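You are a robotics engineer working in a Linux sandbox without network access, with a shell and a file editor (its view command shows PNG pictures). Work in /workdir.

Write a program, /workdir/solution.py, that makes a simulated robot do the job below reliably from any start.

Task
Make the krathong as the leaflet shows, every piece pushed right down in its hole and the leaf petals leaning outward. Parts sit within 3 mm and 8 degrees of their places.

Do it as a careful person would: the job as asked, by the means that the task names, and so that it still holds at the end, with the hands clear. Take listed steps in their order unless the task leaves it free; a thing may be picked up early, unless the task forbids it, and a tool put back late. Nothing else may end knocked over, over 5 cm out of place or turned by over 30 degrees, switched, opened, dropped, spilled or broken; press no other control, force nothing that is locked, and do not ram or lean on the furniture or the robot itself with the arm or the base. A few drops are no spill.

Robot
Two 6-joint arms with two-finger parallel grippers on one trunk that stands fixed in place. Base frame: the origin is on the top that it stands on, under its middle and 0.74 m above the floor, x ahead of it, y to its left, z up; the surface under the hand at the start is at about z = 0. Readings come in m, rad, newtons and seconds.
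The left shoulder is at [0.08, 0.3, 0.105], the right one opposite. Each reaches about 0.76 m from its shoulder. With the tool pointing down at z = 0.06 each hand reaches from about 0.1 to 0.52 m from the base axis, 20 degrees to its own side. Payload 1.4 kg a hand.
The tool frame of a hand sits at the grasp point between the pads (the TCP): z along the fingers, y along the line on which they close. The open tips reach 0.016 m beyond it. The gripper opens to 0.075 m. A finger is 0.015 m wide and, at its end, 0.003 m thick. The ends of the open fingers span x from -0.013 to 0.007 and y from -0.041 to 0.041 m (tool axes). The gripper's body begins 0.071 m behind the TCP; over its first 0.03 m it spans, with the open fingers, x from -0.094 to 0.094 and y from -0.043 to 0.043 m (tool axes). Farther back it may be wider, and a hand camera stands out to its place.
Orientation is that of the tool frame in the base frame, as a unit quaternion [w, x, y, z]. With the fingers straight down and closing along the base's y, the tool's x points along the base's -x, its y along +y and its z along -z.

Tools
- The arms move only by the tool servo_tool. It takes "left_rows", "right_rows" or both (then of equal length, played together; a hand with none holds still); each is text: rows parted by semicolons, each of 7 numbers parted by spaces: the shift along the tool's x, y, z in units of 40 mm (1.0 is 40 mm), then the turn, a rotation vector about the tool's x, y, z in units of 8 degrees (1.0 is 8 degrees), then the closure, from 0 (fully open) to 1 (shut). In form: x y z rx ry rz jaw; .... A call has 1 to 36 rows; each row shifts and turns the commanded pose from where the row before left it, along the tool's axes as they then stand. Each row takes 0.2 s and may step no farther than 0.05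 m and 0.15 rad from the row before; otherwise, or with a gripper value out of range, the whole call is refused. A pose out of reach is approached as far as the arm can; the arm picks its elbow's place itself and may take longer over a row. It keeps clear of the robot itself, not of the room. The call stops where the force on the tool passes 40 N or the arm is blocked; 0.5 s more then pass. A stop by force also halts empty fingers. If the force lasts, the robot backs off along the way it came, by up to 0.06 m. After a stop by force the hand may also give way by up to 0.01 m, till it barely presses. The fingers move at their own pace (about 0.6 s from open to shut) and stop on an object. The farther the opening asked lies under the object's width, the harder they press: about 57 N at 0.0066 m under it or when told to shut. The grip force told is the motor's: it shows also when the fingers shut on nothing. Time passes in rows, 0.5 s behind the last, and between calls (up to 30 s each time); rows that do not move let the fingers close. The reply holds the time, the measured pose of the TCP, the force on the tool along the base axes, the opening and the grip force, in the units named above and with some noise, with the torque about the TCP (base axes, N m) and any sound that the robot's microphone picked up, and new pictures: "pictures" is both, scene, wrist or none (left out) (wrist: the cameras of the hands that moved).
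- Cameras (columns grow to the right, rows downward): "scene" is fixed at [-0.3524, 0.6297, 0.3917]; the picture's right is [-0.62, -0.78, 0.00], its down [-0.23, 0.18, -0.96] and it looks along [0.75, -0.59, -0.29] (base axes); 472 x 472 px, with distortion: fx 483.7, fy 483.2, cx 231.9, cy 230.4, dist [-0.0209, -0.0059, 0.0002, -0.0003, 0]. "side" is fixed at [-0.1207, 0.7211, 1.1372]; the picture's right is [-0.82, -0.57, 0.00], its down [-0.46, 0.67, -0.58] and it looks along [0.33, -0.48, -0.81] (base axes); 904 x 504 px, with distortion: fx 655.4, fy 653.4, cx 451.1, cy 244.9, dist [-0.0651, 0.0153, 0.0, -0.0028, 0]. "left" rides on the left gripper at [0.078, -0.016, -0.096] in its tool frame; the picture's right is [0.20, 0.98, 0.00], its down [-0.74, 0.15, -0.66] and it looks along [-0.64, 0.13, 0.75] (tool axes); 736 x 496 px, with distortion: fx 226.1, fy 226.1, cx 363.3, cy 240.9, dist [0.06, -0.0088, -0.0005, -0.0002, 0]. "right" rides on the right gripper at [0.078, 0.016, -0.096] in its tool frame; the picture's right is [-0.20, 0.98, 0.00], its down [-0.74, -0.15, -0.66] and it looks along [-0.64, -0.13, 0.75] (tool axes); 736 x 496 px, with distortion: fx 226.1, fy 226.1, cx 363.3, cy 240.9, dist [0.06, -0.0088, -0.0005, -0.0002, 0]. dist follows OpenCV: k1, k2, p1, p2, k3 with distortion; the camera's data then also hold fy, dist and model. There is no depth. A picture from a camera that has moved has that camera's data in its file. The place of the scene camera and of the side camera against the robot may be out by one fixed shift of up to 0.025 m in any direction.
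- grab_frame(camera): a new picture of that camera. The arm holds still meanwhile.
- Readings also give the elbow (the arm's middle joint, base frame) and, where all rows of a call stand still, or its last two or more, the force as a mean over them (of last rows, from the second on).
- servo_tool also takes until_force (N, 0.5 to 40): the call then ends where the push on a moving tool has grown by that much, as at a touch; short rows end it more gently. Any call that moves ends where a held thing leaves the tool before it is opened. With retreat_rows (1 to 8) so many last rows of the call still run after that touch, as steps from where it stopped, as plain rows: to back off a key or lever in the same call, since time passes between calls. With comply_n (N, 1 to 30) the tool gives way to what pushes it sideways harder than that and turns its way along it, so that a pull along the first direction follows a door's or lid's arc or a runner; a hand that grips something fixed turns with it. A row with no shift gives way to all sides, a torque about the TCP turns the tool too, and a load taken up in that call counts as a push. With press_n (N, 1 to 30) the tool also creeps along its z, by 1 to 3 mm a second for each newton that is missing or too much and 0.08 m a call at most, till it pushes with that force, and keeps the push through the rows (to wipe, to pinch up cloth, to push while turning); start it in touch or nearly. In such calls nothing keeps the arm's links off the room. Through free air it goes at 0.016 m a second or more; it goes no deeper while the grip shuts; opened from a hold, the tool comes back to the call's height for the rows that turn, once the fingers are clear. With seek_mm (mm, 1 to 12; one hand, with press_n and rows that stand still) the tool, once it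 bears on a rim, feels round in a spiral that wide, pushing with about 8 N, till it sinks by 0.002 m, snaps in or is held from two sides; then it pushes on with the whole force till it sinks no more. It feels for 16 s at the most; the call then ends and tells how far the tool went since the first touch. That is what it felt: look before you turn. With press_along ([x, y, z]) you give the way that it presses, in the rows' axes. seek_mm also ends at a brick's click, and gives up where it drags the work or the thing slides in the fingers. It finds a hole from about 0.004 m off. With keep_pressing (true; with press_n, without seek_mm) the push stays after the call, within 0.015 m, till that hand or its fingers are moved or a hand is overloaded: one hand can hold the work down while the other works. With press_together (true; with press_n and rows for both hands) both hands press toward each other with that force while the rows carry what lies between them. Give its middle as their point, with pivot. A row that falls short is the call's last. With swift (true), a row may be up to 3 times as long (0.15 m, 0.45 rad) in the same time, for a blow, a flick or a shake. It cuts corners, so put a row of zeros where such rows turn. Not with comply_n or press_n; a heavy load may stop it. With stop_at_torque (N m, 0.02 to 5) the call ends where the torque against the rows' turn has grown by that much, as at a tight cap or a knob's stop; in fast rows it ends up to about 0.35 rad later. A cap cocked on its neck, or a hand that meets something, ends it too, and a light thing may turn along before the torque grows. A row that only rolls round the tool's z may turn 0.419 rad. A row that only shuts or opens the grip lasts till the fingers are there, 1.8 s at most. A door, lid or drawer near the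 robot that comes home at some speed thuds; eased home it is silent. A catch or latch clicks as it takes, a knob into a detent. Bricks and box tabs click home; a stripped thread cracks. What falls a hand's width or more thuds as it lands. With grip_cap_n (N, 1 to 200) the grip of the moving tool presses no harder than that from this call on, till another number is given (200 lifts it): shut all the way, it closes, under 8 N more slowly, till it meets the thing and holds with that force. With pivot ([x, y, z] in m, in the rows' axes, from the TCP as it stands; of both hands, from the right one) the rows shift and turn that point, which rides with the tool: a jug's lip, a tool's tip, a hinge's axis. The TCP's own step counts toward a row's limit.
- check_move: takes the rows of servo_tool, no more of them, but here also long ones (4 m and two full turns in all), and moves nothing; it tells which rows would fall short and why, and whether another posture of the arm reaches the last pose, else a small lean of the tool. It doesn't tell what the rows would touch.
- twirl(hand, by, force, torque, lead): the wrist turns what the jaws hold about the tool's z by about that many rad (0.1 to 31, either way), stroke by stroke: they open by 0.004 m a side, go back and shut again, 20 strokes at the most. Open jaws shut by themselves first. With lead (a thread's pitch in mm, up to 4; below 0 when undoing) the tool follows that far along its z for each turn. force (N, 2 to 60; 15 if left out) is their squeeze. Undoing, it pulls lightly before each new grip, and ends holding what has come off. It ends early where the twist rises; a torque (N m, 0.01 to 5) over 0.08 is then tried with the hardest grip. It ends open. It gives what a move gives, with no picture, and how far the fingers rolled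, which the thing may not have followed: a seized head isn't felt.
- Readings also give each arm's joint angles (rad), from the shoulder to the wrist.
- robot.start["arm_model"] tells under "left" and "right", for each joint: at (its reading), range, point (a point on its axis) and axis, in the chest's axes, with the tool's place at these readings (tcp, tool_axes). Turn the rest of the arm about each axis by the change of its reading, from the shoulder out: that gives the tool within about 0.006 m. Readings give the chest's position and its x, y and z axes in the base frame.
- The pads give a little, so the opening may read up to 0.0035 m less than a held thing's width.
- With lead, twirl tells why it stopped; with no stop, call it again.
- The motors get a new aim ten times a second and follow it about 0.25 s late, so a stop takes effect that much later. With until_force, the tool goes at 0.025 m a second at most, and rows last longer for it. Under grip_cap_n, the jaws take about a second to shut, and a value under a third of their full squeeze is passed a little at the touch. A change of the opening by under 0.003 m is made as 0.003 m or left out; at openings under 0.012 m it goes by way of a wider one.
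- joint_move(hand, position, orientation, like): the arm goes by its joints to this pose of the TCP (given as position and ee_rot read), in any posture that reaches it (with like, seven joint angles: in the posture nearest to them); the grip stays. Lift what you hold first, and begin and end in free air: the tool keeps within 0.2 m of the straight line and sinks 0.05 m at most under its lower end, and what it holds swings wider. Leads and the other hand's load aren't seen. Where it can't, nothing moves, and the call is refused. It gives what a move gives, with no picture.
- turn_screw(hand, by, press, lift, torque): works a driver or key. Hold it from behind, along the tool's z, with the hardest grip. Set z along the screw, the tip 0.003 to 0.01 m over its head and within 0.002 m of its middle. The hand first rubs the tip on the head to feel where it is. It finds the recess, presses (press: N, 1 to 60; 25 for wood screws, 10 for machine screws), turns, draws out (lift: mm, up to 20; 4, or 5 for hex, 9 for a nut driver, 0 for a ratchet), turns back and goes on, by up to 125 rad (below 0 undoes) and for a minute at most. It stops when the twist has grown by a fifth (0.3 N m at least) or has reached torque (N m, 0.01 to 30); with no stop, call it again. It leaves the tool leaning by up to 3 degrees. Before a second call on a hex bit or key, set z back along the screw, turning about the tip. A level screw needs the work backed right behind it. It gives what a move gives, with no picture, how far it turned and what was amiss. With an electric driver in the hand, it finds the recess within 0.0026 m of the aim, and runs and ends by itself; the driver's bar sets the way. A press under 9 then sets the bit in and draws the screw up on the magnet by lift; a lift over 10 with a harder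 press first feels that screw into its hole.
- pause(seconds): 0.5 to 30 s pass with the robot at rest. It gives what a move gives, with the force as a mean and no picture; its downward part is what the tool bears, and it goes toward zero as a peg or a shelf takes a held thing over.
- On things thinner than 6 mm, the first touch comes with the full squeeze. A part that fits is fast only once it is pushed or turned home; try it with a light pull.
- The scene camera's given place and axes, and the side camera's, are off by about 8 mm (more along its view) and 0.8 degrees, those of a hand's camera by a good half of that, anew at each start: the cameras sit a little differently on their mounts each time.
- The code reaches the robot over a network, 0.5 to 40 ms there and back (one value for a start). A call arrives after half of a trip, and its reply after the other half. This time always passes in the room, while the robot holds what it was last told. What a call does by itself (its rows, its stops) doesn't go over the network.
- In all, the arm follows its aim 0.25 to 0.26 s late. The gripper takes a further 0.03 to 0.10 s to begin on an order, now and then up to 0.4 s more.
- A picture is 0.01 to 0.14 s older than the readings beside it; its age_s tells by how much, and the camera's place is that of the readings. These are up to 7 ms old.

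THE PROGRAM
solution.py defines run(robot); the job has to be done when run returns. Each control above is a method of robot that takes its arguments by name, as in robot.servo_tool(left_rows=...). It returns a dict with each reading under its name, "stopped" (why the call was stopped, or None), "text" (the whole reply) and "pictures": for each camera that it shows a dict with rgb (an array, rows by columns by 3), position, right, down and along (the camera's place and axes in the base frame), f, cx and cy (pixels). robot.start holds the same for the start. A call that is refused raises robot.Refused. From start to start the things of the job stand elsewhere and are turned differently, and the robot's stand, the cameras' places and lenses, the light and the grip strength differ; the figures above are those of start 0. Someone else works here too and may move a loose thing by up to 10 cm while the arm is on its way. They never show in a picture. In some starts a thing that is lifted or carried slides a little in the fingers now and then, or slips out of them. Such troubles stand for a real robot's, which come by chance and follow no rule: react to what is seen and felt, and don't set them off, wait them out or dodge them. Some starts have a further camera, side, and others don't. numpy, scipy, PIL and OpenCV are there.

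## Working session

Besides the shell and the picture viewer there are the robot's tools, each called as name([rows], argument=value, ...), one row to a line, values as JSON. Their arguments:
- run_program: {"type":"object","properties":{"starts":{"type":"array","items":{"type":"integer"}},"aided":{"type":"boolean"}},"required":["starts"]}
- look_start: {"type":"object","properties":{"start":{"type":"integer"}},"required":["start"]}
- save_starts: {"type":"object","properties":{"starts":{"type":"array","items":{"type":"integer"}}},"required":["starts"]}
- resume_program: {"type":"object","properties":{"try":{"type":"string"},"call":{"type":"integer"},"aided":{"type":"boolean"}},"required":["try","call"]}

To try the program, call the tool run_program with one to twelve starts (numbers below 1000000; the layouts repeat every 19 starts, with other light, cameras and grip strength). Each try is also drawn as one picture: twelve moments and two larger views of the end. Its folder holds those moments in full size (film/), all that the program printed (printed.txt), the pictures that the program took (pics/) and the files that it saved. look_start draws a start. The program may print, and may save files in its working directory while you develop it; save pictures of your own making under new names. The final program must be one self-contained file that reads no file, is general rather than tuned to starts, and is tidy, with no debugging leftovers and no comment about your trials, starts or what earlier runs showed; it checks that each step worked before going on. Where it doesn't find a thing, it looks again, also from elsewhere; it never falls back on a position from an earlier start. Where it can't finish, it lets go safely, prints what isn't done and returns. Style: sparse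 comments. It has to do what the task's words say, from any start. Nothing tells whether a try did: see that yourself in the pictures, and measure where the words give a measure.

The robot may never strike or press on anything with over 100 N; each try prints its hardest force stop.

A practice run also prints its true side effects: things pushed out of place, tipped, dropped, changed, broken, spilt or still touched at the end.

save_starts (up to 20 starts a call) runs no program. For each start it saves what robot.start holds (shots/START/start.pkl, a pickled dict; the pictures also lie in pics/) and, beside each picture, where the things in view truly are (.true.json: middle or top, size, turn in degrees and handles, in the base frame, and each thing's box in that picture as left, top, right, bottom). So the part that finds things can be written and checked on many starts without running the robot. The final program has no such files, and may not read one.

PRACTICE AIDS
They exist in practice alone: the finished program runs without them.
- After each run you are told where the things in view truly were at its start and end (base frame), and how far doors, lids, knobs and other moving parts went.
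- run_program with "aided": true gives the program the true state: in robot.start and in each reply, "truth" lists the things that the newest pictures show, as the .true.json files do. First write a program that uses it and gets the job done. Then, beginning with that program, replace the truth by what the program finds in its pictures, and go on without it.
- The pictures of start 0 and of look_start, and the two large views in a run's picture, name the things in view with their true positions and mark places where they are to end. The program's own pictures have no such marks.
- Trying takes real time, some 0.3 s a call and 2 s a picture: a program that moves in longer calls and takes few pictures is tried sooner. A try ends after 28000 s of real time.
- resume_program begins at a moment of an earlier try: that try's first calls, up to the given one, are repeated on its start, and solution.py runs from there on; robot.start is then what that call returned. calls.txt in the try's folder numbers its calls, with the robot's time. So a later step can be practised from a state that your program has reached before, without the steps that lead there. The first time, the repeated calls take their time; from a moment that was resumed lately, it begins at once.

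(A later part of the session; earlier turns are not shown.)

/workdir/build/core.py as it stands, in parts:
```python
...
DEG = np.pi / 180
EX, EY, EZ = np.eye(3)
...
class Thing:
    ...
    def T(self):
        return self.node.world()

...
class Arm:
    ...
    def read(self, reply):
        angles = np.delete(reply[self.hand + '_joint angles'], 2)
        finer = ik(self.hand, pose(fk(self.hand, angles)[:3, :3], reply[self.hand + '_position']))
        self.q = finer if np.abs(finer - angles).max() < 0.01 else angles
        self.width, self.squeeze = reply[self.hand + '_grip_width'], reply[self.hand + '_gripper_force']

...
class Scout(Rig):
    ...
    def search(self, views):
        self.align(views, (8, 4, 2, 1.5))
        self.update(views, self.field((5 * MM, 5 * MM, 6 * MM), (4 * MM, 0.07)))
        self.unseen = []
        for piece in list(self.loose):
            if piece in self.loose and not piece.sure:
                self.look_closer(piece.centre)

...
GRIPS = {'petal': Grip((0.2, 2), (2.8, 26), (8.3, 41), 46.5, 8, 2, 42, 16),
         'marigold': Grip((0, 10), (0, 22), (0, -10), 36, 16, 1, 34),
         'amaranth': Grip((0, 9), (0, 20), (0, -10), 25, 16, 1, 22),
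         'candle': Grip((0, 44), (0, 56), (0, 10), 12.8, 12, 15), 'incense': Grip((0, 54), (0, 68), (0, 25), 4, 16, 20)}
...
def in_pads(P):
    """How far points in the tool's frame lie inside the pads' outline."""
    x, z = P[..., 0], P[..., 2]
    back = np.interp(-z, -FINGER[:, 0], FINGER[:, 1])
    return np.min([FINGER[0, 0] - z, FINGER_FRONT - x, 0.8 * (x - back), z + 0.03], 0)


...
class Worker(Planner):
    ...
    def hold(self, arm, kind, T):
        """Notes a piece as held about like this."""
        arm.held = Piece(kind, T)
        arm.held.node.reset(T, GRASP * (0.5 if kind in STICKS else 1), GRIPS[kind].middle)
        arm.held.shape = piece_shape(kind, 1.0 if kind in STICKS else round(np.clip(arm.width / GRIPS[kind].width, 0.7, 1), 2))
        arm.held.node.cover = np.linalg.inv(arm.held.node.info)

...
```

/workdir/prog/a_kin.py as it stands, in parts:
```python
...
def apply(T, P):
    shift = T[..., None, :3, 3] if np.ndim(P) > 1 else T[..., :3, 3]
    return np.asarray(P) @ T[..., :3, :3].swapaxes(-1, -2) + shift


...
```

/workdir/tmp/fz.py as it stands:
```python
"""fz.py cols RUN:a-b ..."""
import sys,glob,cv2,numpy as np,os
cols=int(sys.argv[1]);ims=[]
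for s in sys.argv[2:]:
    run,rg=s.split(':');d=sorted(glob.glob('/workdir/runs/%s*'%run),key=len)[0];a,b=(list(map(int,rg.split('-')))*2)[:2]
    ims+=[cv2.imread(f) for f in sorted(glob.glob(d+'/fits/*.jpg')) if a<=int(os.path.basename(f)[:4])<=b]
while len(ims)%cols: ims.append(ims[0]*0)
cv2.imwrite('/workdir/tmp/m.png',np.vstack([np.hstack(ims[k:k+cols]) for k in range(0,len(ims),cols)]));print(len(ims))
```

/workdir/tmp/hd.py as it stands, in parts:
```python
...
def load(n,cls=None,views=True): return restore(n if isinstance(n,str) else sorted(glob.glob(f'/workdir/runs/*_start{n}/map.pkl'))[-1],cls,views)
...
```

```bash
cd /workdir && awk '$1>=1150 && $1<=1190 || $1>=1239 && $1<=1269' runs/046_start21/log.txt | cut -c1-140; awk '$1>=1500 && $1<=1534' runs/046_start23/log.txt | cut -c1-140; awk '$1>=537 && $1<=641' runs/046_start30/log.txt | cut -c1-140; cd tmp; python3 fz.py 8 046_start21:1153-1190 046_start21:1242-1269 046_start23:1503-1534
```

```text
1150   closed petal True s54.0/0.1 s51.0/0.2 s54.9/0.0 s41.7/2.8 s41.7/3.2
1153   fix pet q0.87 moved [-0.4 -0.2 0.8|0.4 0.8 -4.0] dr 0.0 w41.7 f2.8 l115 
1153   call 1129 joint_move left
1154 == upright petal by left lean 115 swing 100 cost 2.0 at [0.3  0.09 0.2 ] (3122 s, cpu 183)
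1161   fix pet q0.75 moved [0.0 0.3 0.1|-0.7 0.1 0.4] dr 0.6 0.6 w41.7 f2.9 l114 
1171   fix pet q0.68 moved [0.0 0.0 0.1|-0.3 0.0 0.5] dr 1.1 1.1 w41.7 f2.6 l114 
1177   fix pet q0.40 moved [-0.2 2.3 0.4|0.1 -1.6 -4.1] dr 0.6 0.6 w41.7 f2.4 l81 
1183   fix pet q0.40 moved [1.0 -2.4 4.9|-11.9 -2.7 -0.4] dr 1.1 1.1 w41.4 f2.6 l36 
1190 !! SETBACK the petal has left the fingers < work_on carry_on upright check_hold
1239   closed petal True s54.3/0.1 s51.3/0.0 s55.2/0.1 s42.0/3.9 s42.0/2.6
1242   fix pet q0.72 moved [-0.8 -1.0 0.9|-0.6 2.1 10.1] dr 0.0 w42.0 f2.4 l-99 
1243 == upright petal by right lean -99 swing -75 cost 2.8 at [0.44 0.09 0.22] (3348 s, cpu 202)
1250   fix pet q0.53 moved [0.3 0.3 -0.0|0.6 -0.4 -0.2] dr 0.4 0.4 w42.0 f2.3 l-100 
1256   fix pet q0.50 moved [-0.1 -0.2 0.3|-0.2 0.0 -0.2] dr 0.4 0.4 w42.0 f2.4 l-100 
1262   fix pet q0.27 moved [-0.3 -1.2 -0.9|-5.8 -0.3 -0.4] dr 1.6 1.6 w41.7 f2.4 l-69 
1269 !! SETBACK the petal has left the fingers < work_on carry_on upright check_hold
1500   closed petal True s50.1/0.0 s50.1/0.0 s44.4/1.3 s44.4/1.6
1503   fix pet q0.85 moved [-1.4 -3.0 3.0|0.5 4.8 -1.3] dr 0.0 w44.4 f0.7 l-95 
1504 == upright petal by left lean -95 swing -71 cost 2.2 at [0.25 0.12 0.22] (3916 s, cpu 255)
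1511   fix pet q0.64 moved [0.1 -0.2 -0.3|0.1 -0.2 0.3] dr 2.1 2.1 w44.4 f1.5 l-95 
1521   fix pet q0.50 moved [-0.1 0.2 0.2|0.2 0.4 0.1] dr 1.1 1.1 w44.4 f1.5 l-94 
1527   fix pet q0.54 moved [-0.2 7.3 -0.2|23.3 -0.3 10.2] dr 0.9 0.9 w44.4 f0.6 l-36 
1534 !! SETBACK the petal has left the fingers < work_on carry_on upright check_hold
537   closed amaranth True s35.5/0.1 s32.5/0.1 s35.5/0.1 s32.5/0.1 s22.6/1.6 s22.6/1.3
540   fix ama q0.71 moved [-0.2 -0.2 0.5|-0.3 -0.1 -0.1] dr 0.0 w22.6 f1.9 l56 
541 == upright amaranth by right lean 56 swing 88 cost 1.8 at [0.25 0.18 0.1 ] (1391 s, cpu 91)
550   fix ama q0.47 moved [0.6 -5.9 -1.0|-26.8 -0.2 -1.5] dr 1.0 1.0 w22.6 f1.6 l83 
560   fix ama q0.60 moved [-0.1 4.8 5.4|33.6 -0.8 1.8] dr 0.4 0.4 w22.6 f1.2 l50 
568   fix ama q0.50 moved [0.1 1.1 6.6|-0.9 0.2 0.2] dr 1.2 1.2 w22.8 f1.6 l23 
574   fix ama q0.53 moved [-0.4 -10.9 5.5|-60.3 1.4 -3.5] dr 0.3 0.3 w22.8 f1.5 l56 
582   fix ama q0.60 moved [-0.1 -4.7 1.5|-30.8 0.5 -2.6] dr 0.3 0.3 w22.8 f1.7 l57 
590   fix ama q0.60 moved [-0.3 -5.0 0.1|-30.6 0.5 -2.5] dr 0.3 0.3 w22.8 f1.7 l58 
594   fix ama q0.47 moved [-0.3 -0.1 -9.0|4.1 -0.5 0.2] dr 0.7 0.7 w22.6 f1.4 l54 
594   lean now 54 hold 7.7
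595 == upright amaranth by right lean 54 swing 70 cost 1.7 at [0.36 0.07 0.13] (1564 s, cpu 96)
608   fix ama q0.67 moved [0.4 2.2 1.9|-9.5 -3.3 -0.9] dr 1.5 1.5 w22.6 f1.7 l63 
614   fix ama q0.69 moved [1.1 -3.6 4.9|-3.4 -0.9 0.1] dr 0.0 0.0 w22.6 f1.0 l67 
620   fix ama q0.43 moved [1.5 -5.2 7.9|-26.5 -5.1 1.3] dr 0.3 0.3 w22.6 f0.7 l66 
628   fix ama q0.51 moved [-0.1 0.8 -0.4|-0.8 0.3 -0.1] dr 0.3 0.3 w22.6 f1.1 l39 
634   fix ama q0.43 moved [-0.8 2.0 -4.1|-4.0 1.6 0.3] dr 0.7 0.7 w22.6 f1.4 l15 
641 !! SETBACK the amaranth has left the fingers < work_on carry_on upright check_hold
24
```

View /workdir/tmp/m.png

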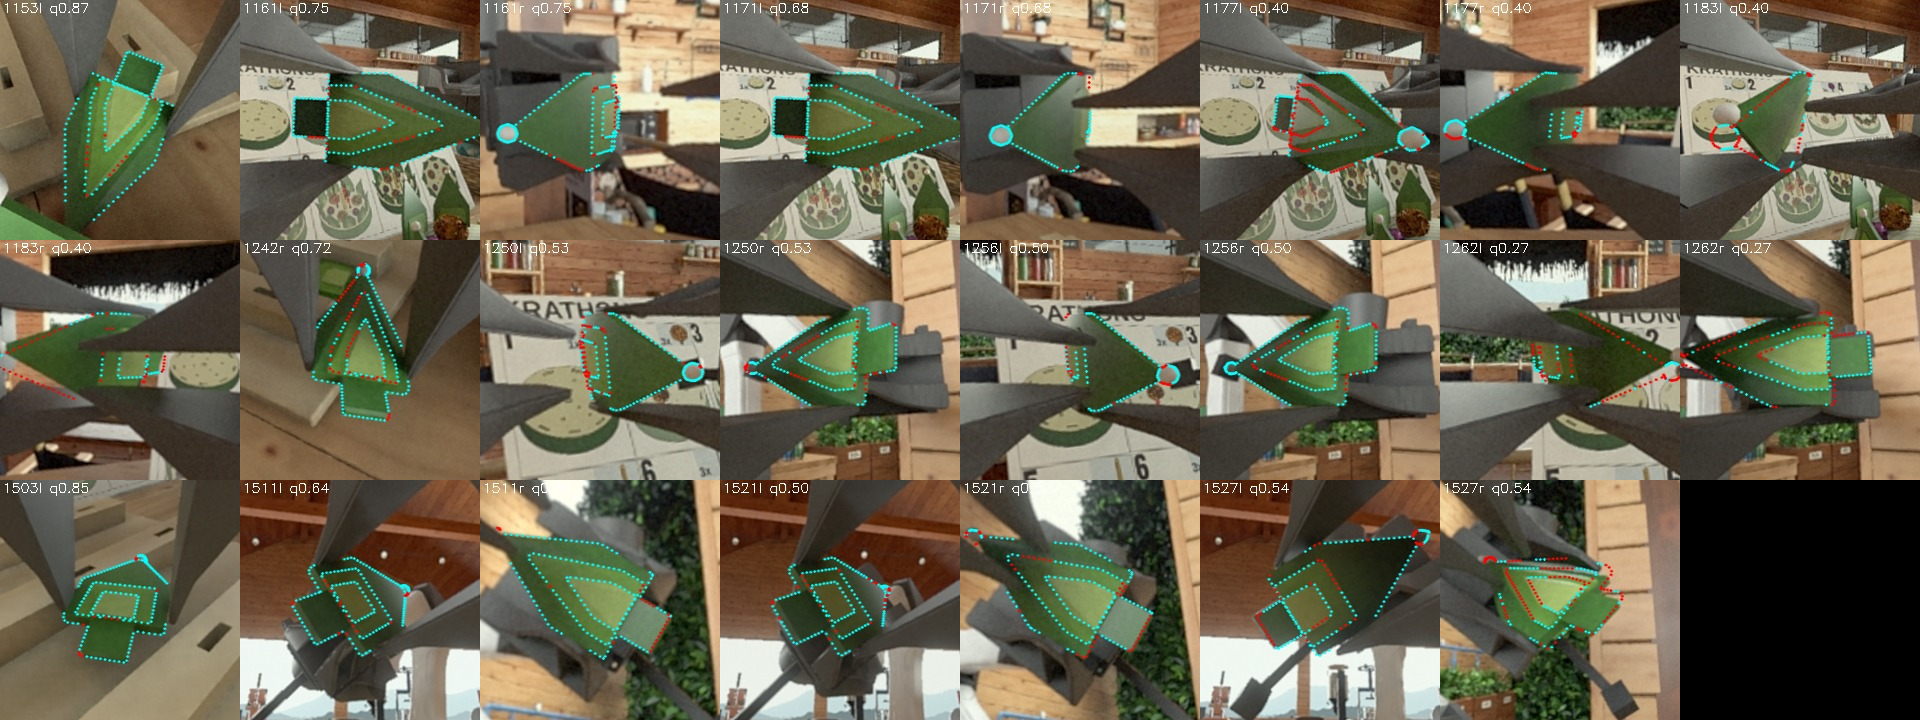

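```bash
cd /workdir/tmp && cat > k2.py <<'E'
from hd import *
import re,os
def held(d,n):
    s=pickle.load(open(d+'/states/%04d.pkl'%n,'rb'));return next((h for h in s['held'].values() if h),None),s
def desc(T):
    y=T[1,:3]*np.sign(T[1,0]);g=GRIPS['petal'];hold=[in_pads(apply(T,g.line+s*g.width/2*EX)) for s in(-1,1)]
    return 'tw%4.0f sk%4.0f hold %4.1f %4.1f n%2d'%(y[1]/DEG,y[2]/DEG,hold[0].max()*1e3,hold[1].max()*1e3,(hold[0]>0).sum())
rows=[]
for run in sys.argv[1:]:
    d='/workdir/runs/'+run;L=open(d+'/log.txt').read().split('\n')
    for i,l in enumerate(L):
        if '== upright petal' not in l: continue
        n=int(l.split()[0]);h,s=held(d,n);j=next(j for j in range(i+1,len(L)) if '== ' in L[j] or '!!' in L[j]);lost='!!' in L[j]
        qs=re.findall(r'q(0\.\d+)',' '.join(L[i+1:j]));f=re.findall(r' f(\d\.\d)',' '.join(L[i+1:j]))
        end='LOST' if lost else desc(held(d,int(L[j].split()[0]))[0][1])
        rows.append((int(re.search(r'lean (-?\d+)',l)[1]),'%s %4d l%4s sw%4s z%s | %s f%s | %s | %s'%(run[-2:],n,*re.search(r'lean (-?\d+) swing (-?\d+).* ([\d.]+) *\]',l).groups(),desc(h[1]),f[0] if f else '',end,' '.join(q[2:] for q in qs))))
for r in sorted(rows): print(r[1])
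E
python3 k2.py 046_start2{1,3,5,6,7} 046_start30
```

```text
27 1738 l-137 sw -89 z0.19 | tw  -1 sk  -0 hold  3.5  3.6 n 7 f1.8 | tw  -1 sk   1 hold  5.2  6.0 n11 | 44 66 53 58 69 73
26 1036 l-130 sw -82 z0.16 | tw   0 sk   0 hold  3.2  3.0 n 7 f2.1 | tw   0 sk   0 hold  5.6  5.6 n13 | 68 58 57 82 66 73
26 1274 l-130 sw-100 z0.17 | tw  -1 sk   1 hold  3.6  4.5 n 5 f3.7 | tw  -0 sk  -0 hold  2.6  2.8 n 7 | 65 47 54 51 61 73
30 1655 l-125 sw-100 z0.2 | tw   0 sk   3 hold  5.2  4.8 n 9 f2.8 | tw   9 sk   0 hold  6.8  3.4 n 7 | 39 24 24 13 17 11 13
26 1801 l-122 sw-100 z0.18 | tw   1 sk   0 hold  5.7  5.5 n10 f2.9 | tw  -2 sk   1 hold  8.9 10.1 n12 | 74 68 59 59 56 61
26 1400 l-116 sw-100 z0.18 | tw   1 sk   0 hold  1.7  2.2 n 5 f2.2 | tw  -1 sk  -0 hold 10.6 10.8 n12 | 30 33 78 81 62 64
27 1500 l-115 sw-100 z0.22 | tw   1 sk   0 hold  4.5  4.8 n 5 f2.1 | tw   1 sk  -0 hold  7.2  8.1 n14 | 60 58 57 69 49 64
23 1131 l-114 sw -82 z0.18 | tw  -1 sk   0 hold  2.9  3.4 n 8 f1.2 | tw  -1 sk  -0 hold  3.6  4.4 n10 | 57 42 57 57 58 76 59
25 1154 l-108 sw -92 z0.15 | tw   1 sk   1 hold  1.9  2.5 n 5 f2.6 | tw  -1 sk   1 hold  8.1  7.0 n12 | 60 54 42 76 63 73
27 1318 l-107 sw-100 z0.17 | tw  -0 sk   0 hold  3.3  3.1 n 6 f1.6 | tw  -0 sk   0 hold  3.5  3.9 n 4 | 81 48 90 76 72 66
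21  945 l-101 sw -77 z0.14 | tw  -0 sk   1 hold  3.3  3.0 n 8 f2.3 | tw  -0 sk  -0 hold  7.1  7.1 n 8 | 45 61 60 77 55 63
30 1494 l-101 sw -77 z0.13 | tw  -0 sk  -0 hold  3.1  2.9 n 8 f1.3 | tw   2 sk  -1 hold  4.4  2.9 n 6 | 46 68 75 61 67
27 1018 l-100 sw -76 z0.19 | tw   0 sk  -0 hold  2.1  1.8 n 8 f2.2 | tw   1 sk  -1 hold  7.7  6.8 n 6 | 55 47 58 63 62 53 68
21 1243 l -99 sw -75 z0.22 | tw -10 sk   2 hold -1.0  6.8 n 0 f2.3 | LOST | 53 50 27
23 1504 l -95 sw -71 z0.22 | tw   1 sk   5 hold  2.6  3.1 n 8 f1.5 | LOST | 64 50 54
27 1149 l -93 sw-100 z0.19 | tw  -0 sk   0 hold  3.8  3.8 n 9 f2.1 | tw  -2 sk  -1 hold  3.4  2.6 n 4 | 68 50 59 45 58 49 50
26 1582 l -88 sw -64 z0.16 | tw  -2 sk  -5 hold  4.5  4.6 n 3 f2.0 | tw   8 sk  -4 hold  3.4  4.0 n 3 | 56 59 61 82
30 1115 l -85 sw -61 z0.1 | tw  -1 sk   1 hold  2.2  1.6 n 9 f1.4 | tw   1 sk  -0 hold  7.0  7.4 n 6 | 51 39 73 61 66
25 1039 l -83 sw -59 z0.16 | tw   1 sk  -1 hold  3.5  2.6 n11 f2.9 | tw   0 sk   0 hold  4.3  4.1 n 7 | 66 65 50 41 46 49
26  900 l -82 sw -58 z0.16 | tw   3 sk  -0 hold  4.5  2.4 n11 f2.7 | tw   0 sk   0 hold  8.6  8.3 n12 | 64 54 44 51 58 57
27  913 l -81 sw -57 z0.11 | tw   2 sk  -1 hold  4.5  2.9 n12 f1.9 | tw   0 sk   0 hold  6.9  6.8 n 9 | 89 66 76 71 78
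23 1244 l -80 sw -56 z0.19 | tw   2 sk  -1 hold  3.6  2.3 n 9 f2.7 | tw   0 sk  -0 hold  5.2  5.4 n 6 | 76 68 67 61 74 72 72
25 1394 l -74 sw -50 z0.16 | tw   1 sk  -1 hold  5.5  4.9 n10 f4.0 | tw   0 sk  -0 hold  4.5  4.3 n 6 | 72 65 72 64 59 59
23 1029 l -70 sw -38 z0.13 | tw   1 sk   0 hold  4.6  5.0 n12 f2.5 | tw  -1 sk  -0 hold  6.4  5.9 n11 | 88 69 71 74 76
25 1432 l -29 sw -37 z0.15 | tw   0 sk  -0 hold  4.5  4.3 n 6 f4.3 | tw   1 sk  -0 hold  8.3  8.7 n 7 | 46 41 63 59 63 62 74
26 1854 l -29 sw -29 z0.13 | tw  -2 sk   1 hold  8.9 10.1 n12 f2.2 | tw   1 sk   2 hold  6.0  6.9 n11 | 45 45 72 21 33
27 1371 l  -8 sw -24 z0.14 | tw  -0 sk   0 hold  3.5  3.9 n 4 f0.8 | tw   1 sk  -0 hold  2.5  1.9 n 4 | 64 61 54 74
21 1043 l  26 sw  50 z0.14 | tw  -1 sk  -1 hold  6.9  6.5 n11 f3.6 | tw  -0 sk  -0 hold 10.1  9.9 n11 | 57 54 72 54 76
21  840 l  27 sw  51 z0.12 | tw  -1 sk  -0 hold  8.8  8.3 n12 f3.8 | tw  -3 sk   1 hold  9.1 11.2 n12 | 56 52 62 47 73
23  923 l  41 sw  73 z0.19 | tw   3 sk  -1 hold  3.9  5.9 n 8 f2.7 | tw   1 sk  -0 hold  8.3  8.9 n10 | 58 48 80 68 64 66 77
25 1302 l  44 sw  50 z0.19 | tw   2 sk  -1 hold  2.9  1.9 n 7 f2.4 | tw   1 sk  -0 hold  4.7  3.9 n13 | 77 78 71 58 79
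26  752 l  48 sw  72 z0.17 | tw   1 sk  -0 hold  3.6  3.7 n 7 f3.0 | tw  -0 sk   0 hold 10.5 10.3 n14 | 56 49 41 50 43 74
25  851 l  50 sw  74 z0.15 | tw   0 sk   1 hold  6.7  7.1 n11 f2.4 | tw   0 sk  -0 hold 11.3 11.3 n13 | 67 40 30 72 65 73
30 1220 l  56 sw  80 z0.21 | tw   0 sk  -1 hold  2.4  2.9 n 4 f2.1 | tw  -1 sk   0 hold  5.3  6.2 n 5 | 71 64 76 77 71 72 75
30 1806 l  72 sw  96 z0.21 | tw   1 sk   0 hold  1.9  1.0 n 5 f1.2 | tw  -1 sk  -0 hold  6.9  6.5 n 6 | 70 70 83 72 63 74 81
30 1337 l  77 sw  85 z0.22 | tw  -6 sk  -1 hold  7.8  3.6 n 6 f2.7 | tw  -1 sk  -1 hold  7.1  6.3 n16 | 63 64 54 38 63 69
25 1258 l  91 sw  50 z0.19 | tw  -3 sk   1 hold  2.1  4.9 n 5 f2.0 | tw   2 sk  -1 hold  2.9  1.9 n 7 | 86 82 77 78 81
21 1154 l 115 sw 100 z0.2 | tw   4 sk   1 hold  8.6  6.3 n 7 f2.9 | LOST | 75 68 40 40
```

```bash
cd /workdir/tmp && awk '$1>=1634 && $1<=1750' ../runs/046_start30/log.txt | grep -v "fix-seated" | cut -c1-120 | head -24; python3 fz.py 8 046_start30:1640-1690 046_start25:738-741 046_start26:702-714 046_start26:845-855 046_start26:1523-1535 046_start30:540-575
```

```text
1634 == pick petal [0.16 0.34 0.01] tilt 77 by left  lean -100 risk 4.3 cost 10.0 (4127 s, cpu 314)
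1637   fix pet q0.83 moved [0.2 -0.2 -0.7|0.6 0.4 -0.5] dr 0.9 sh1.00/78
1644   fix pet q0.81 moved [0.6 -0.1 0.1|0.1 0.5 -0.2] dr 1.8 sh1.00/44
1651   closed petal True s55.1/0.2 s47.9/4.1 s47.9/3.6
1654   fix pet q0.37 moved [-1.3 -7.2 1.6|-26.3 3.0 -1.0] dr 0.0 w47.7 f2.6 l-125 
1655 == upright petal by left lean -125 swing -100 cost 2.4 at [0.33 0.1  0.2 ] (4152 s, cpu 315)
1667   fix pet q0.39 moved [0.9 -1.9 -12.9|-3.8 -3.0 0.9] dr 1.4 1.4 w47.7 f2.8 l-129 
1679   fix pet q0.24 moved [-0.0 0.1 0.3|0.0 -0.1 0.5] dr 0.5 0.5 w47.7 f2.8 l-129 
1690   fix pet q0.24 moved [-0.0 -2.0 -1.2|-1.2 0.3 -1.4] dr 1.0 1.0 w47.7 f2.6 l-95 
1701   fix pet q0.13 moved [-0.1 -0.1 -0.0|-2.7 0.2 -6.6] dr 1.4 1.4 w47.7 f3.2 l-63 
1712   fix pet q0.17 moved [0.3 0.9 -1.2|0.6 -1.4 -2.8] dr 1.1 1.1 w47.7 f3.1 l-44 
1723   fix pet q0.11 moved [-0.3 -1.2 2.9|-3.4 0.1 0.1] dr 1.1 1.1 w47.9 f3.4 l-28 
1732   fix pet q0.13 moved [-0.1 0.0 -0.2|-0.1 0.2 0.2] dr 0.8 0.8 w47.7 f3.6 l-28 
1732   lean now -28 hold 6.6
1733 == set petal in 14 by left lean -28 (4265 s, cpu 323)
1738   fix pet q0.26 moved [1.5 0.1 -7.7|-2.9 -2.4 0.5] dr 1.0 hole 15.9|3.7 tip [-0.1 -6.1 -1.4] s1.49 w47.7 f3.0 l-32 
1740   fix pet q0.08 moved [-0.1 -0.2 0.0|-0.5 -0.1 0.0] dr 0.4 1.7 hole 16.1|4.1 tip [ 0.  -6.5 -1.2] s0.98 w47.7 f3.0 
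1742   fix pet q0.27 moved [-3.9 27.5 17.3|77.2 13.1 -2.6] dr 0.1 0.2 hole 38.7|74.4 tip [-7.5 38.8 26.1] s0.71 w47.7 f3
1744   fix pet q0.28 moved [0.1 -0.2 -0.4|-0.1 -0.1 -0.2] dr 0.2 0.5 hole 38.6|74.2 tip [-7.4 39.  25.8] s0.56 w47.7 f3.
1744 !! SETBACK the petal has turned in the fingers < work_on carry_on set_in lowest
1745   fix pet q0.44 moved [5.4 -8.1 3.3|-20.3 -9.3 2.4] dr 0.0 w47.7 f3.0 l23 
1746 == lay down petal by left (4300 s, cpu 331)
1746 !! SETBACK no place to lay the petal down < work_on carry_on lay_down
1747   fix pet q0.49 moved [0.1 -0.0 0.1|0.2 -0.2 -0.1] dr 0.0 w47.7 f2.7 l23 
24
```

View /workdir/tmp/m.png

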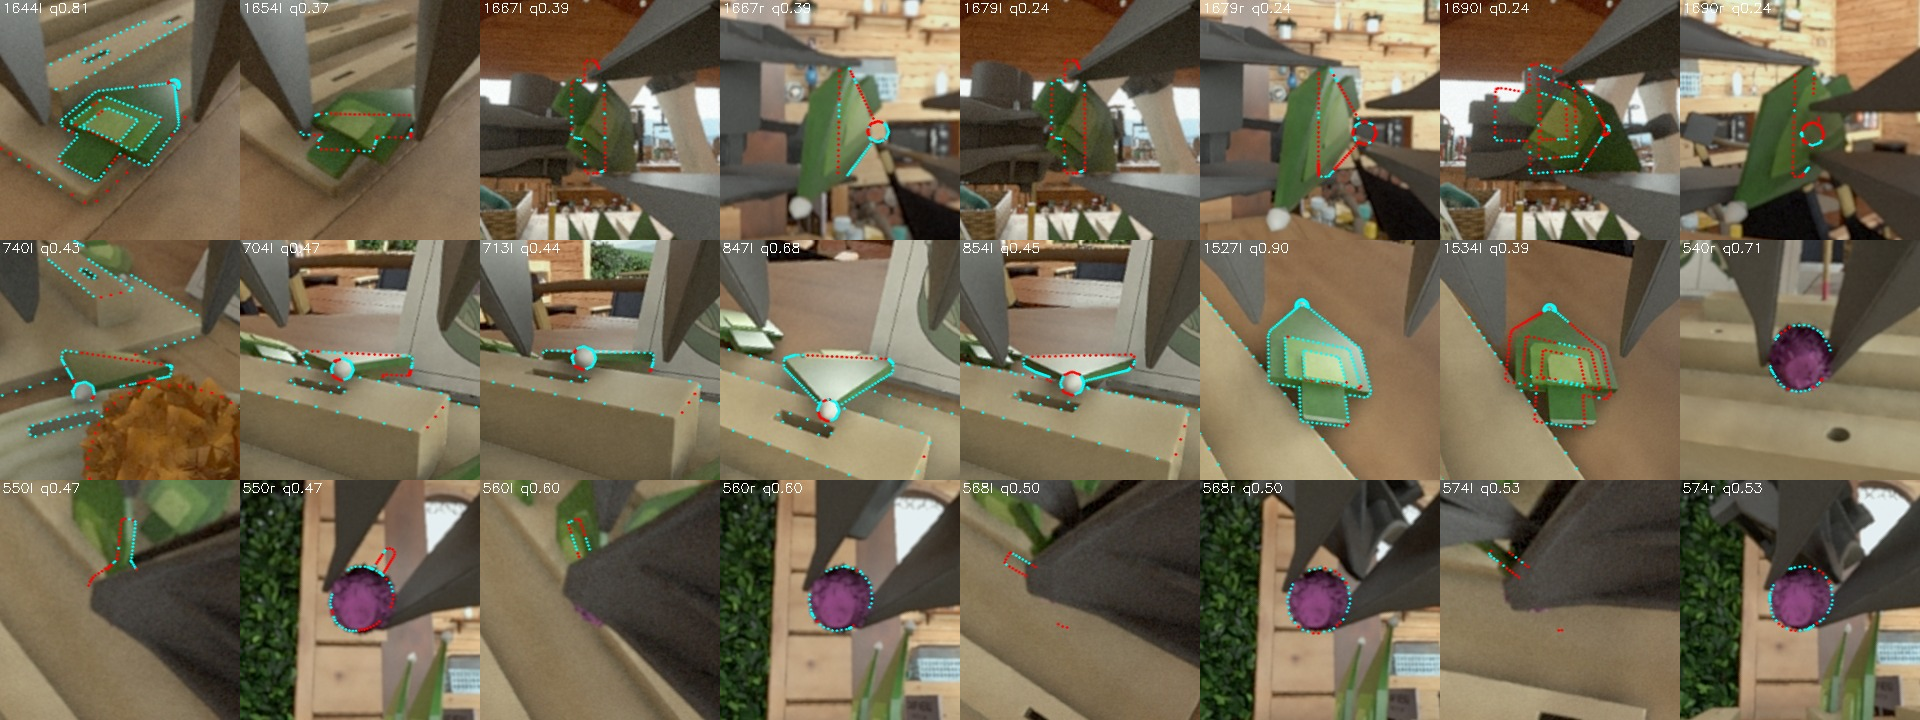

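```bash
cd /workdir/tmp && awk '$1>=1569 && $1<=1625 || $1>=396 && $1<=421' ../runs/046_start25/log.txt | grep -v "fix-seated" | cut -c1-150 | head -24; grep -h -A4 "== pick incense" ../runs/046_start*/log.txt | grep "fix inc" | awk '{print $4,$6,$7,$8,$9,$10}' | tr '\n' ';' | cut -c1-2500; echo; sed -n 100,229p ../prog/f_find.py
```

```text
396 == pick amaranth [ 0.45 -0.09  0.02] tilt 1 by right  lean -21 risk 0.4 cost 1.0 (1156 s, cpu 92)
399   fix ama q0.81 moved [0.1 0.2 -0.0|1.7 0.3 0.4] dr 1.0 sh0.79/28
406   fix ama q0.80 moved [0.1 0.2 -0.1|0.8 -0.2 1.4] dr 0.5 sh0.74/24
420   closed amaranth False s34.4/0.1 s31.6/0.0 s34.4/0.1 s31.6/0.1 s22.0/7.2 s35.7/0.1 s32.5/0.1 s35.7/0.1 s32.5/0.1 s0.0/21.3
421 !! SETBACK the fingers missed the amaranth < work_on pick
1569 == pick incense [ 0.44 -0.34  0.07] tilt 3 by right  lean -32 risk 0.1 cost 0.5 (4133 s, cpu 257)
1572   fix inc q0.43 moved [0.7 -2.7 -0.2|0.6 -1.4 -0.7] dr 2.5 sh0.83/66
1577   fix inc q0.53 moved [-2.6 -3.5 0.8|1.6 2.3 -0.5] dr 1.3 sh0.74/62
1582   closed incense False s0.0/4.2
1583 !! SETBACK the fingers missed the incense < work_on pick
1595   closer [ 0.43 -0.34  0.07] (0.06,) [('inc', '0.69', 0), ('inc', '0.61', 4), ('inc', '0.47', 1)]
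1596 == pick incense [ 0.44 -0.22  0.07] tilt 0 by right  lean -32 risk 0.1 cost 0.5 (4186 s, cpu 266)
1599   fix inc q0.65 moved [1.2 1.2 0.2|-0.5 -0.3 -0.3] dr 0.9 sh0.88/99
1604   fix inc q0.62 moved [-0.2 0.1 0.1|-0.3 0.7 -0.1] dr 1.2 sh0.86/99
1609   closed incense True s4.0/23.0
1614   fix inc q0.60 moved [0.0 0.0 0.0|0.0 0.0 0.0] dr 0.0 w4.0 f22.6 l-31 
1615 == set incense in 18 by right lean -31 (4214 s, cpu 269)
1618   fix inc q0.56 moved [0.0 0.0 0.0|0.0 0.0 0.0] dr 1.8 hole 25.6|0.9 tip [-4.4  2.   8.8] s5.49 w4.0 f23.0 l-31 sh1.00/16,0.80/495
1622   fix inc q0.64 moved [0.1 2.6 1.1|1.5 0.1 -0.0] dr 2.7 0.5 hole 27.5|2.6 tip [-4.1  5.5 10.4] s0.20 w4.0 f22.8 l-33 sh1.00/24,0.83/803
q0.80 [4.0 0.0 -0.2|1.2 0.6 -0.8];q0.84 [-0.2 -0.3 0.2|0.3 0.0 -0.3];q0.77 [0.0 0.0 0.0|0.0 0.0 0.0];q0.82 [2.8 -1.1 -0.0|-0.5 -0.7 0.0];q0.86 [1.7 1.6 -0.7|1.6 -0.5 -0.1];q0.77 [0.0 0.0 0.0|0.0 0.0 0.0];q0.85 [4.5 -0.2 0.3|-1.1 0.2 -0.3];q0.87 [0.7 0.6 -0.3|0.9 -0.9 0.4];q0.87 [0.0 0.0 0.0|0.0 0.0 0.0];q0.77 [0.2 1.0 -0.3|2.2 0.3 -0.1];q0.63 [-0.8 0.8 -0.4|0.7 0.8 0.6];q0.66 [0.0 0.0 0.0|0.0 0.0 0.0];q0.80 [0.5 0.3 0.2|-0.7 0.9 -1.5];q0.79 [0.0 0.3 -0.0|0.7 0.2 0.6];q0.78 [0.0 0.0 0.0|0.0 0.0 0.0];q0.77 [2.3 1.1 -0.2|3.2 0.8 -0.7];q0.80 [0.4 1.4 -0.5|0.5 0.1 -0.1];q0.69 [0.0 0.0 0.0|0.0 0.0 0.0];q0.43 [0.7 -2.7 -0.2|0.6 -1.4 -0.7];q0.53 [-2.6 -3.5 0.8|1.6 2.3 -0.5];q0.65 [1.2 1.2 0.2|-0.5 -0.3 -0.3];q0.62 [-0.2 0.1 0.1|-0.3 0.7 -0.1];q0.60 [0.0 0.0 0.0|0.0 0.0 0.0];q0.53 [-0.4 0.7 -0.1|0.2 1.3 0.4];q0.56 [-0.3 0.5 -0.2|0.9 0.3 0.3];q0.59 [0.0 0.0 0.0|0.0 0.0 0.0];q0.80 [2.1 -3.1 0.1|-2.3 -1.7 0.5];q0.82 [0.5 0.9 0.0|-0.8 0.4 -0.7];q0.46 [0.0 0.0 0.0|0.0 0.0 0.0];q0.78 [1.9 1.9 -0.1|-0.4 -0.1 0.9];q0.66 [-1.2 0.0 0.2|0.7 0.7 -0.3];q0.66 [0.0 0.0 0.0|0.0 0.0 0.0];q0.75 [2.8 2.1 0.1|0.2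 -0.5 0.3];q0.77 [-0.8 0.1 -0.0|0.6 0.4 -0.1];q0.61 [0.0 0.0 0.0|0.0 0.0 0.0];q0.81 [2.8 2.6 -0.2|0.8 0.8 1.0];q0.59 [-0.5 -0.0 0.3|0.9 0.7 0.2];q0.70 [0.0 0.0 0.0|0.0 0.0 0.0];q0.56 [-0.7 -0.5 0.0|-0.3 0.5 1.5];q0.51 [-0.3 1.0 -0.1|1.1 0.6 -0.9];q0.55 [0.0 0.0 0.0|0.0 0.0 0.0];q0.71 [0.2 1.1 -0.2|1.4 -0.1 0.9];q0.57 [-0.4 -0.0 0.2|0.4 0.4 -0.3];q0.68 [0.0 0.0 0.0|0.0 0.0 0.0];q0.78 [1.2 0.6 -0.2|-0.2 -0.9 -0.3];q0.79 [0.2 0.1 -0.0|0.2 0.2 0.0];q0.74 [0.0 0.0 0.0|0.0 0.0 0.0];q0.78 [1.7 1.4 -0.2|1.4 -0.7 -0.1];q0.81 [-0.3 0.1 -0.0|0.3 0.3 0.4];q0.69 [0.0 0.0 0.0|0.0 0.0 0.0];q0.79 [3.2 2.2 -0.2|0.4 -2.2 -0.2];q0.80 [-0.0 -0.1 0.1|-0.4 0.3 0.4];q0.74 [0.0 0.0 0.0|0.0 0.0 0.0];q0.77 [1.0 1.2 -0.1|0.9 -0.0 -0.7];q0.81 [0.2 -0.1 0.2|-0.0 0.4 -0.3];q0.65 [0.0 0.0 0.0|0.0 0.0 0.0];

         @ turn(EZ, np.pi * RNG.integers(2, size=n) + RNG.normal(0, 0.6, n)))
    T = pose(R, RNG.normal(spot, 8 * MM, (n, 3)) - R @ main)
    if kind == 'petal':
        bud, odds = points[tints.index('white')], field[..., names.index('white')].ravel().astype(float) ** 8 + 1e-12
        T[::2, :3, 3] = grid.reshape(-1, 3)[RNG.choice(len(odds), n // 2, p=odds / odds.sum())] - R[::2] @ bud
    T = T[norm(apply(T, main) - spot) < 0.03]
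    for keep, scale in ((400, 1), (300, 0.7), (200, 0.5), (150, 0.4), (100, 0.3), (100, 0.2), (100, 0.15)):
        T = T[np.argsort(-merit(T))[:keep]]
        moves = RNG.normal(size=(len(T), 16, 6)) * np.repeat([3 * MM, 12 * DEG], 3) * scale
        moves[:, 0] = 0
        pivots = pose(p=points[RNG.integers(len(points), size=(len(T), 16))])
        T = T[:, None] @ pivots @ twist(moves) @ inv(pivots)
        T = T[np.arange(len(T)), merit(T).argmax(1)]
    chosen = []
    for each in T[np.argsort(-merit(T))]:
        if merit(each) > 0.25 and all(differ(kind, each, other) for other in chosen):
            chosen.append(each)
    return chosen[:count]


def differ(kind, A, B):
    far, wide = gap(A, B)
    return far > 8 * MM or (wide if kind == 'petal' else norm(A[:3, 2] - B[:3, 2])) > 0.45


def turned_over(T):
    """The pose of a petal that has the same outline but shows its other face."""
    return T @ pose(turn(unit([0, 0.24, 1]), np.pi))


def quality(matches, piece):
    """How well a piece's parts and marks lie on the edges: each colour counts by the root of its length."""
    parts = np.array([agreement(matches, piece, [colour]) for colour in np.unique(piece.shape.colours)])
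    return parts[:, 0] @ np.sqrt(parts[:, 1]) / (np.sqrt(parts[:, 1]).sum() + 1)


def evidence(matches, piece, doubt):
    """What speaks for a piece's pose; parts that it puts out of sight add nothing."""
    colours = np.unique(piece.shape.colours)
    parts = np.array([agreement(matches, piece, [colour]) for colour in colours])
    return (parts[:, 0] - 0.3 - doubt) @ (parts[:, 1] * np.where(np.isin(colours, BLOSSOMS), 0.3, 1))


def fitted(views, kind, T, others, upright=False):
    """A piece moved from T onto the pictures' edges. Its quality is less where it lacks its tint, floats or sinks."""
    piece = Piece(kind, T, ((4 * MM, 4 * MM, 0.5 * MM), (DEG, DEG, 4 * DEG)) if upright else (6 * MM, 12 * DEG))
    piece.quality = quality(fit(views, [piece], others, (5, 3, 2, 1.5), [view.node for view in views]), piece)
    piece.upright = upright
    if kind != 'incense':
        piece.quality -= max(0.4 - tint_share(views, piece), 0)
    if not upright:
        resting = piece.shape.solids[-1] if kind in FLOWERS else piece.shape
        sunk, floating = (clearance(apply(piece.T, part.points), others).min() for part in (piece.shape, resting))
        piece.quality -= 0.05 + 30 * (max(-sunk - 3 * MM, 0) + max(floating - 3 * MM, 0))
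    return piece


def tint_share(views, piece):
    points, tints, _ = probes(piece.kind)
    tint = MAIN_TINT[piece.kind]
    return votes(views, apply(piece.T, points[np.array(tints) == tint]), [tint]).mean()


def piece_in(views, kind, hole, known):
    """The piece that stands in a hole, if there seems to be one."""
    views = best_views(views, hole[:3, 3] + 0.025 * EZ, 9, known)
    poses = [hole, hole @ pose(turn(EZ, np.pi))][:1 + (kind == 'petal')]
    tries = [fitted(views, kind, T, known, True) for T in poses
             if len(views) > 1 and (kind == 'incense' or tint_share(views, Piece(kind, T)) > 0.4)]
    return max(tries, key=lambda piece: piece.quality, default=None)


def piece_at(views, kind, spot, known):
    """The piece that best explains what the pictures show at the spot."""
    views, tries = best_views(views, spot + 5 * MM * EZ, 9, [thing for thing in known if isinstance(thing, Holder)]), []
    if len(views) < 2:
        return None
    if kind in FLOWERS:
        ground = ground_under(spot, [thing for thing in known if isinstance(thing, Holder)])
        for R in (np.eye(3), turn(EX, np.pi)):
            tries.append(fitted(views, kind, pose(R, ground - (piece_shape(kind).points @ R[2]).min() * EZ), known, True))
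            if tries[-1].quality > SURE[kind] + 0.15:
                return tries[-1]
    for T in likely_poses(views, kind, spot, known):
        tries.append(fitted(views, kind, T, known))
        if kind == 'petal':
            tries.append(fitted(views, kind, turned_over(tries[-1].T), known))
        if max(piece.quality for piece in tries) > SURE[kind] + 0.1:
            break
    return max(tries, key=lambda piece: piece.quality, default=None)


def find_pieces(views, kind, count, P, known):
    """Up to so many pieces of a kind that lie among the points and are not known yet; the clearest are taken first."""
    found, tree = [], cKDTree(P)

    def claim():
        for view in views:
            view.claim([thing for thing in known + found if isinstance(thing, Piece)])

    def take(piece, least):
        if piece and piece.quality > least and not any(piece.overlaps(other) for other in known + found):
            found.append(piece)
            claim()

    claim()
    for rack in known:
        for name, T in rack.holes if isinstance(rack, Holder) else ():
            if name == kind and len(found) < count and tree.query((rack.T @ T)[:3, 3])[0] < 0.01:
                take(piece_in(views, kind, rack.T @ T, known + found), SURE[kind])
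    if len(found) == count:
        return found
    P = P[votes(views, P, [MAIN_TINT[kind]])[:, 0] > 0.25]
    P = P[clearance(P, known) < 0.033]
    around, untried, doubtful = cKDTree(P).query_ball_point(P, 13 * MM), np.ones(len(P), bool), []
    for _ in range(3 * (count - len(found)) + 7):
        share = votes(views, P, [MAIN_TINT[kind]])[:, 0] * untried
        if len(found) == count or not (share > 0.3).any():
            break
        spot = P[np.argmax([(share[near] ** 4).sum() for near in around] * (share > 0.3))]
        piece = piece_at(views, kind, spot, known + found)
        take(piece, SURE[kind])
        if piece in found:
            untried |= norm(P - piece.centre) < 0.06
        elif piece:
            doubtful.append(piece)
        untried &= norm(P - spot) > 20 * MM
    for piece in sorted(doubtful, key=lambda piece: -piece.quality):
        take(piece, 0.3 if len(found) < count else 1)
    return found
```

```bash
cd /workdir && sed -n 1,241p prog/g_scout.py | sed -n '95,241p'; sed -n 1,11p prog/f_find.py
```

```text
        def sharpness(rays):
            return np.minimum(distance[0] * 1.2 / norm(rays), 1) ** 1.5

        views = []
        for _ in range(count + 3):
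            q = self.viewpoints(arm, points, distance, (35, 90)) if len(views) < count else []
            if not len(q):
                break
            eyes = (arm.tool(q) @ arm.mount())[:, :3, 3]
            rays = points - eyes[:, None]
            worth = self.in_sight(arm, q, points) * sharpness(rays)
            for thing in hiding:
                worth *= [~thing.crossed(eye, points) for eye in eyes]
            for view in [*earlier, *views]:
                old = points - view.eye()
                alike = np.exp(-(norm(unit(rays) - unit(old)) / 0.4) ** 2)
                worth *= 1 - view.sees(points) * sharpness(old) * (0.4 + 0.55 * alike)
            try:
                self.travel(arm, q[np.argmax(worth.sum(1))])
            except Setback:
                continue
            views.append(self.look(arm, self.carried()))
        return views

    def field(self, step, heights=(0.02, 0.021)):
        """Points over the table where pieces may be."""
        edge = self.racks[1].T[1, 3] - BOARD[1] - 0.12 if self.racks else -0.72
        P = lattice((-0.03, edge, heights[0]), (0.58, 0.66, heights[1]), step)
        for thing in STAND + self.backdrop if self.racks else STAND:
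            P = P[thing.distance(P * [1, 1, 0] + 5 * MM * EZ) > 0]
        return P[np.min([norm(P - foot(hand)) for hand in SIDE], 0) < 0.57]

    def sweep(self, arm, count, earlier=()):
        P = self.field(0.04)
        P = P[(P[:, 1] * SIDE[arm.hand] > -0.04) & (np.abs(norm(P - foot(arm.hand)) - 0.3) < 0.25) & (P[:, 0] > 0.04)]
        views = self.survey(arm, P, count, (0.24, 0.34), earlier)
        self.travel(arm, PARK, make_way=True)
        return views

    def find_racks(self, views):
        racks = [locate_rack([view for view in views if view.arm is arm], arm.hand) for arm in self.arms]
        if None in racks:
            return False
        self.racks = racks
        edge = apply(racks[0].T, racks[0].shape.points)[:, 1].max()
        basket = block((BOARD[0] + 8 * MM, -0.25, 0), (0.45, BOARD[1], 0.15), racks[1].T)
        far = min(rack.T[0, 3] for rack in racks) + BOARD[0]
        self.backdrop = [post(edge + 0.12), basket, locate_leaflet(views) or block((far, -0.3, 0), (0.9, 0.4, 0.33))]
        return True

    def pin(self, holders, play):
        """Sets what is known before a fit: holders are about where they were, and seated pieces in their holes."""
        for holder in holders:
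            holder.node.reset(holder.T, play)
        for k, piece in self.seated.items():
            last = piece.node.T
            piece.node.reset(HOLES[k][1], (0.5 * MM, 2 * DEG))
            piece.node.T = last
        return [*holders, *(self.seated.values() if self.base in holders else ())]

    def align(self, views, reaches=(5, 3, 2, 1.5)):
        """Fits the pictures' poses and the holders' to each other."""
        return fit(views, self.pin(self.holders(), HOLDER_PLAY), self.things(), reaches)

    def gone(self, matches, holder):
        """Whether the pictures show that the base or a rack is not where the map has it."""
        parts = [agreement(matches, holder, ['dark', 'light'])]
        parts += [agreement(matches, piece, ['green', 'yellow']) for piece in self.seated.values() if holder is self.base]
        shares, counts = np.transpose(parts)
        return counts.sum() > 40 and shares @ counts < (0.2 + 0.1 * (np.arange(len(counts)) > 0)) @ counts

    def trace_base(self, views):
        """Finds the base anew, by its free holes and the tints of the pieces in it."""
        step, centre, yaw = 2 * MM, self.base.T[:3, 3], heading(self.base.T[:, 0])
        grid = level_grid(centre, 0.22, step)
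        spots = np.vstack([dark_spots(view, centre, 0.22)[:, :3] for view in views] + [-EZ])
        free = np.exp(-(cKDTree(spots).query(grid)[0] / (4 * MM)) ** 2)
        tints = votes(views, grid.reshape(-1, 3) + 14 * MM * EZ, list(MAIN_TINT.values())).T.reshape((-1,) + free.shape)
        filled = dict(zip(MAIN_TINT, ndimage.gaussian_filter(tints, (0, 3, 3))))
        best = -np.inf, None
        for bend in DEG * np.arange(-180, 180, 2):
            R = turn(EZ, yaw + bend)
            score = sum(np.roll(filled[kind] if k in self.seated else free, -np.int32(np.rint(R @ T[:3, 3] / step))[:2], (0, 1))
                        for k, (kind, T) in enumerate(HOLES)) - 0.15 * abs(bend)
            if score.max() > best[0]:
                best = score.max(), pose(R, grid.reshape(-1, 3)[score.argmax()] * [1, 1, 0] + BASE_TOP * EZ)
        self.base.node.reset(best[1])

    def missing(self, kind):
        known = list(self.seated.values()) + [arm.held for arm in self.arms if arm.held] + self.loose
        return COUNTS[kind] - sum(piece.kind == kind and piece.sure for piece in known)

    def update(self, views, P):
        """Fits the map's pieces among the points to the pictures, and looks there for those that are missing."""
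        tree = cKDTree(P)
        for piece in sorted(self.loose, key=lambda piece: -piece.quality):
            showing = best_views(views, piece.centre, 9, self.holders())
            if len(showing) > 1 and tree.query(piece.centre)[0] < 0.015:
                self.loose.remove(piece)
                piece = fitted(showing, piece.kind, piece.T, self.things(), piece.upright)
                self.loose += [piece] * piece.sure
        for kind in COUNTS:
            if self.missing(kind):
                self.loose += find_pieces(views, kind, self.missing(kind), P, self.things())
                doubtful = sorted((piece for piece in self.loose if piece.kind == kind and not piece.sure),
                                  key=lambda piece: -piece.quality)
                self.loose = [piece for piece in self.loose if piece not in doubtful[self.missing(kind):]]

    def look_closer(self, spot, radius=0.06, count=4):
        """Takes new pictures of a place from near by, and maps it anew."""
        points = spot + ring(0.5 * radius, 0.01, 6)
        views = []
        for arm in sorted(self.arms, key=lambda arm: norm(foot(arm.hand) - spot)):
            if len(views) < 3:
                views += self.survey(arm, points, count, (0.1 + radius, 0.18 + radius), views, self.holders())
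        if len(views) > 1:
            self.align(views)
            P = self.field((4 * MM, 4 * MM, 6 * MM), (4 * MM, 0.08))
            self.update(views, P[norm((P - spot)[:, :2]) < radius])

    def search(self, views):
        self.align(views, (8, 4, 2, 1.5))
        self.update(views, self.field((5 * MM, 5 * MM, 6 * MM), (4 * MM, 0.07)))
        self.unseen = []
        for piece in list(self.loose):
            if piece in self.loose and not piece.sure:
                self.look_closer(piece.centre)

    def look_around(self):
        self.rise()
        for arm in self.arms:
            self.study_base(arm)
            self.views += self.sweep(arm, 5)
        for _ in range(3):
            found = self.find_racks(self.views)
            for arm in self.arms:
                self.views += self.sweep(arm, 4, self.views)
            if found:
                break
        else:
            raise Setback('the racks were not found')
        for _ in range(2):
            seen = (sighting(view, holder, holder.T) for view in self.views for holder in self.holders())
            self.sightings = [each for each in seen if each]
            self.recalibrate()
        self.find_racks(self.views)
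        self.search(self.views)


# ---------------------------------------------------------------- finding the pieces

MAIN_TINT = {'petal': 'green', 'marigold': 'orange', 'amaranth': 'purple', 'candle': 'yellow', 'incense': 'red'}
FLOWERS, STICKS = ('marigold', 'amaranth'), ('candle', 'incense')
SURE = {'petal': 0.62, 'marigold': 0.55, 'amaranth': 0.55, 'candle': 0.55, 'incense': 0.42}
# Points just outside a petal's outline.
PETAL_RIM = MM * mirrored([(5, 0, -21), (15, 0, -10), (20, 0, -6), (28, 0, 2), (28, 2, 15), (28, 3, 28), (21, 8, 42), (14, 13, 55)])
```

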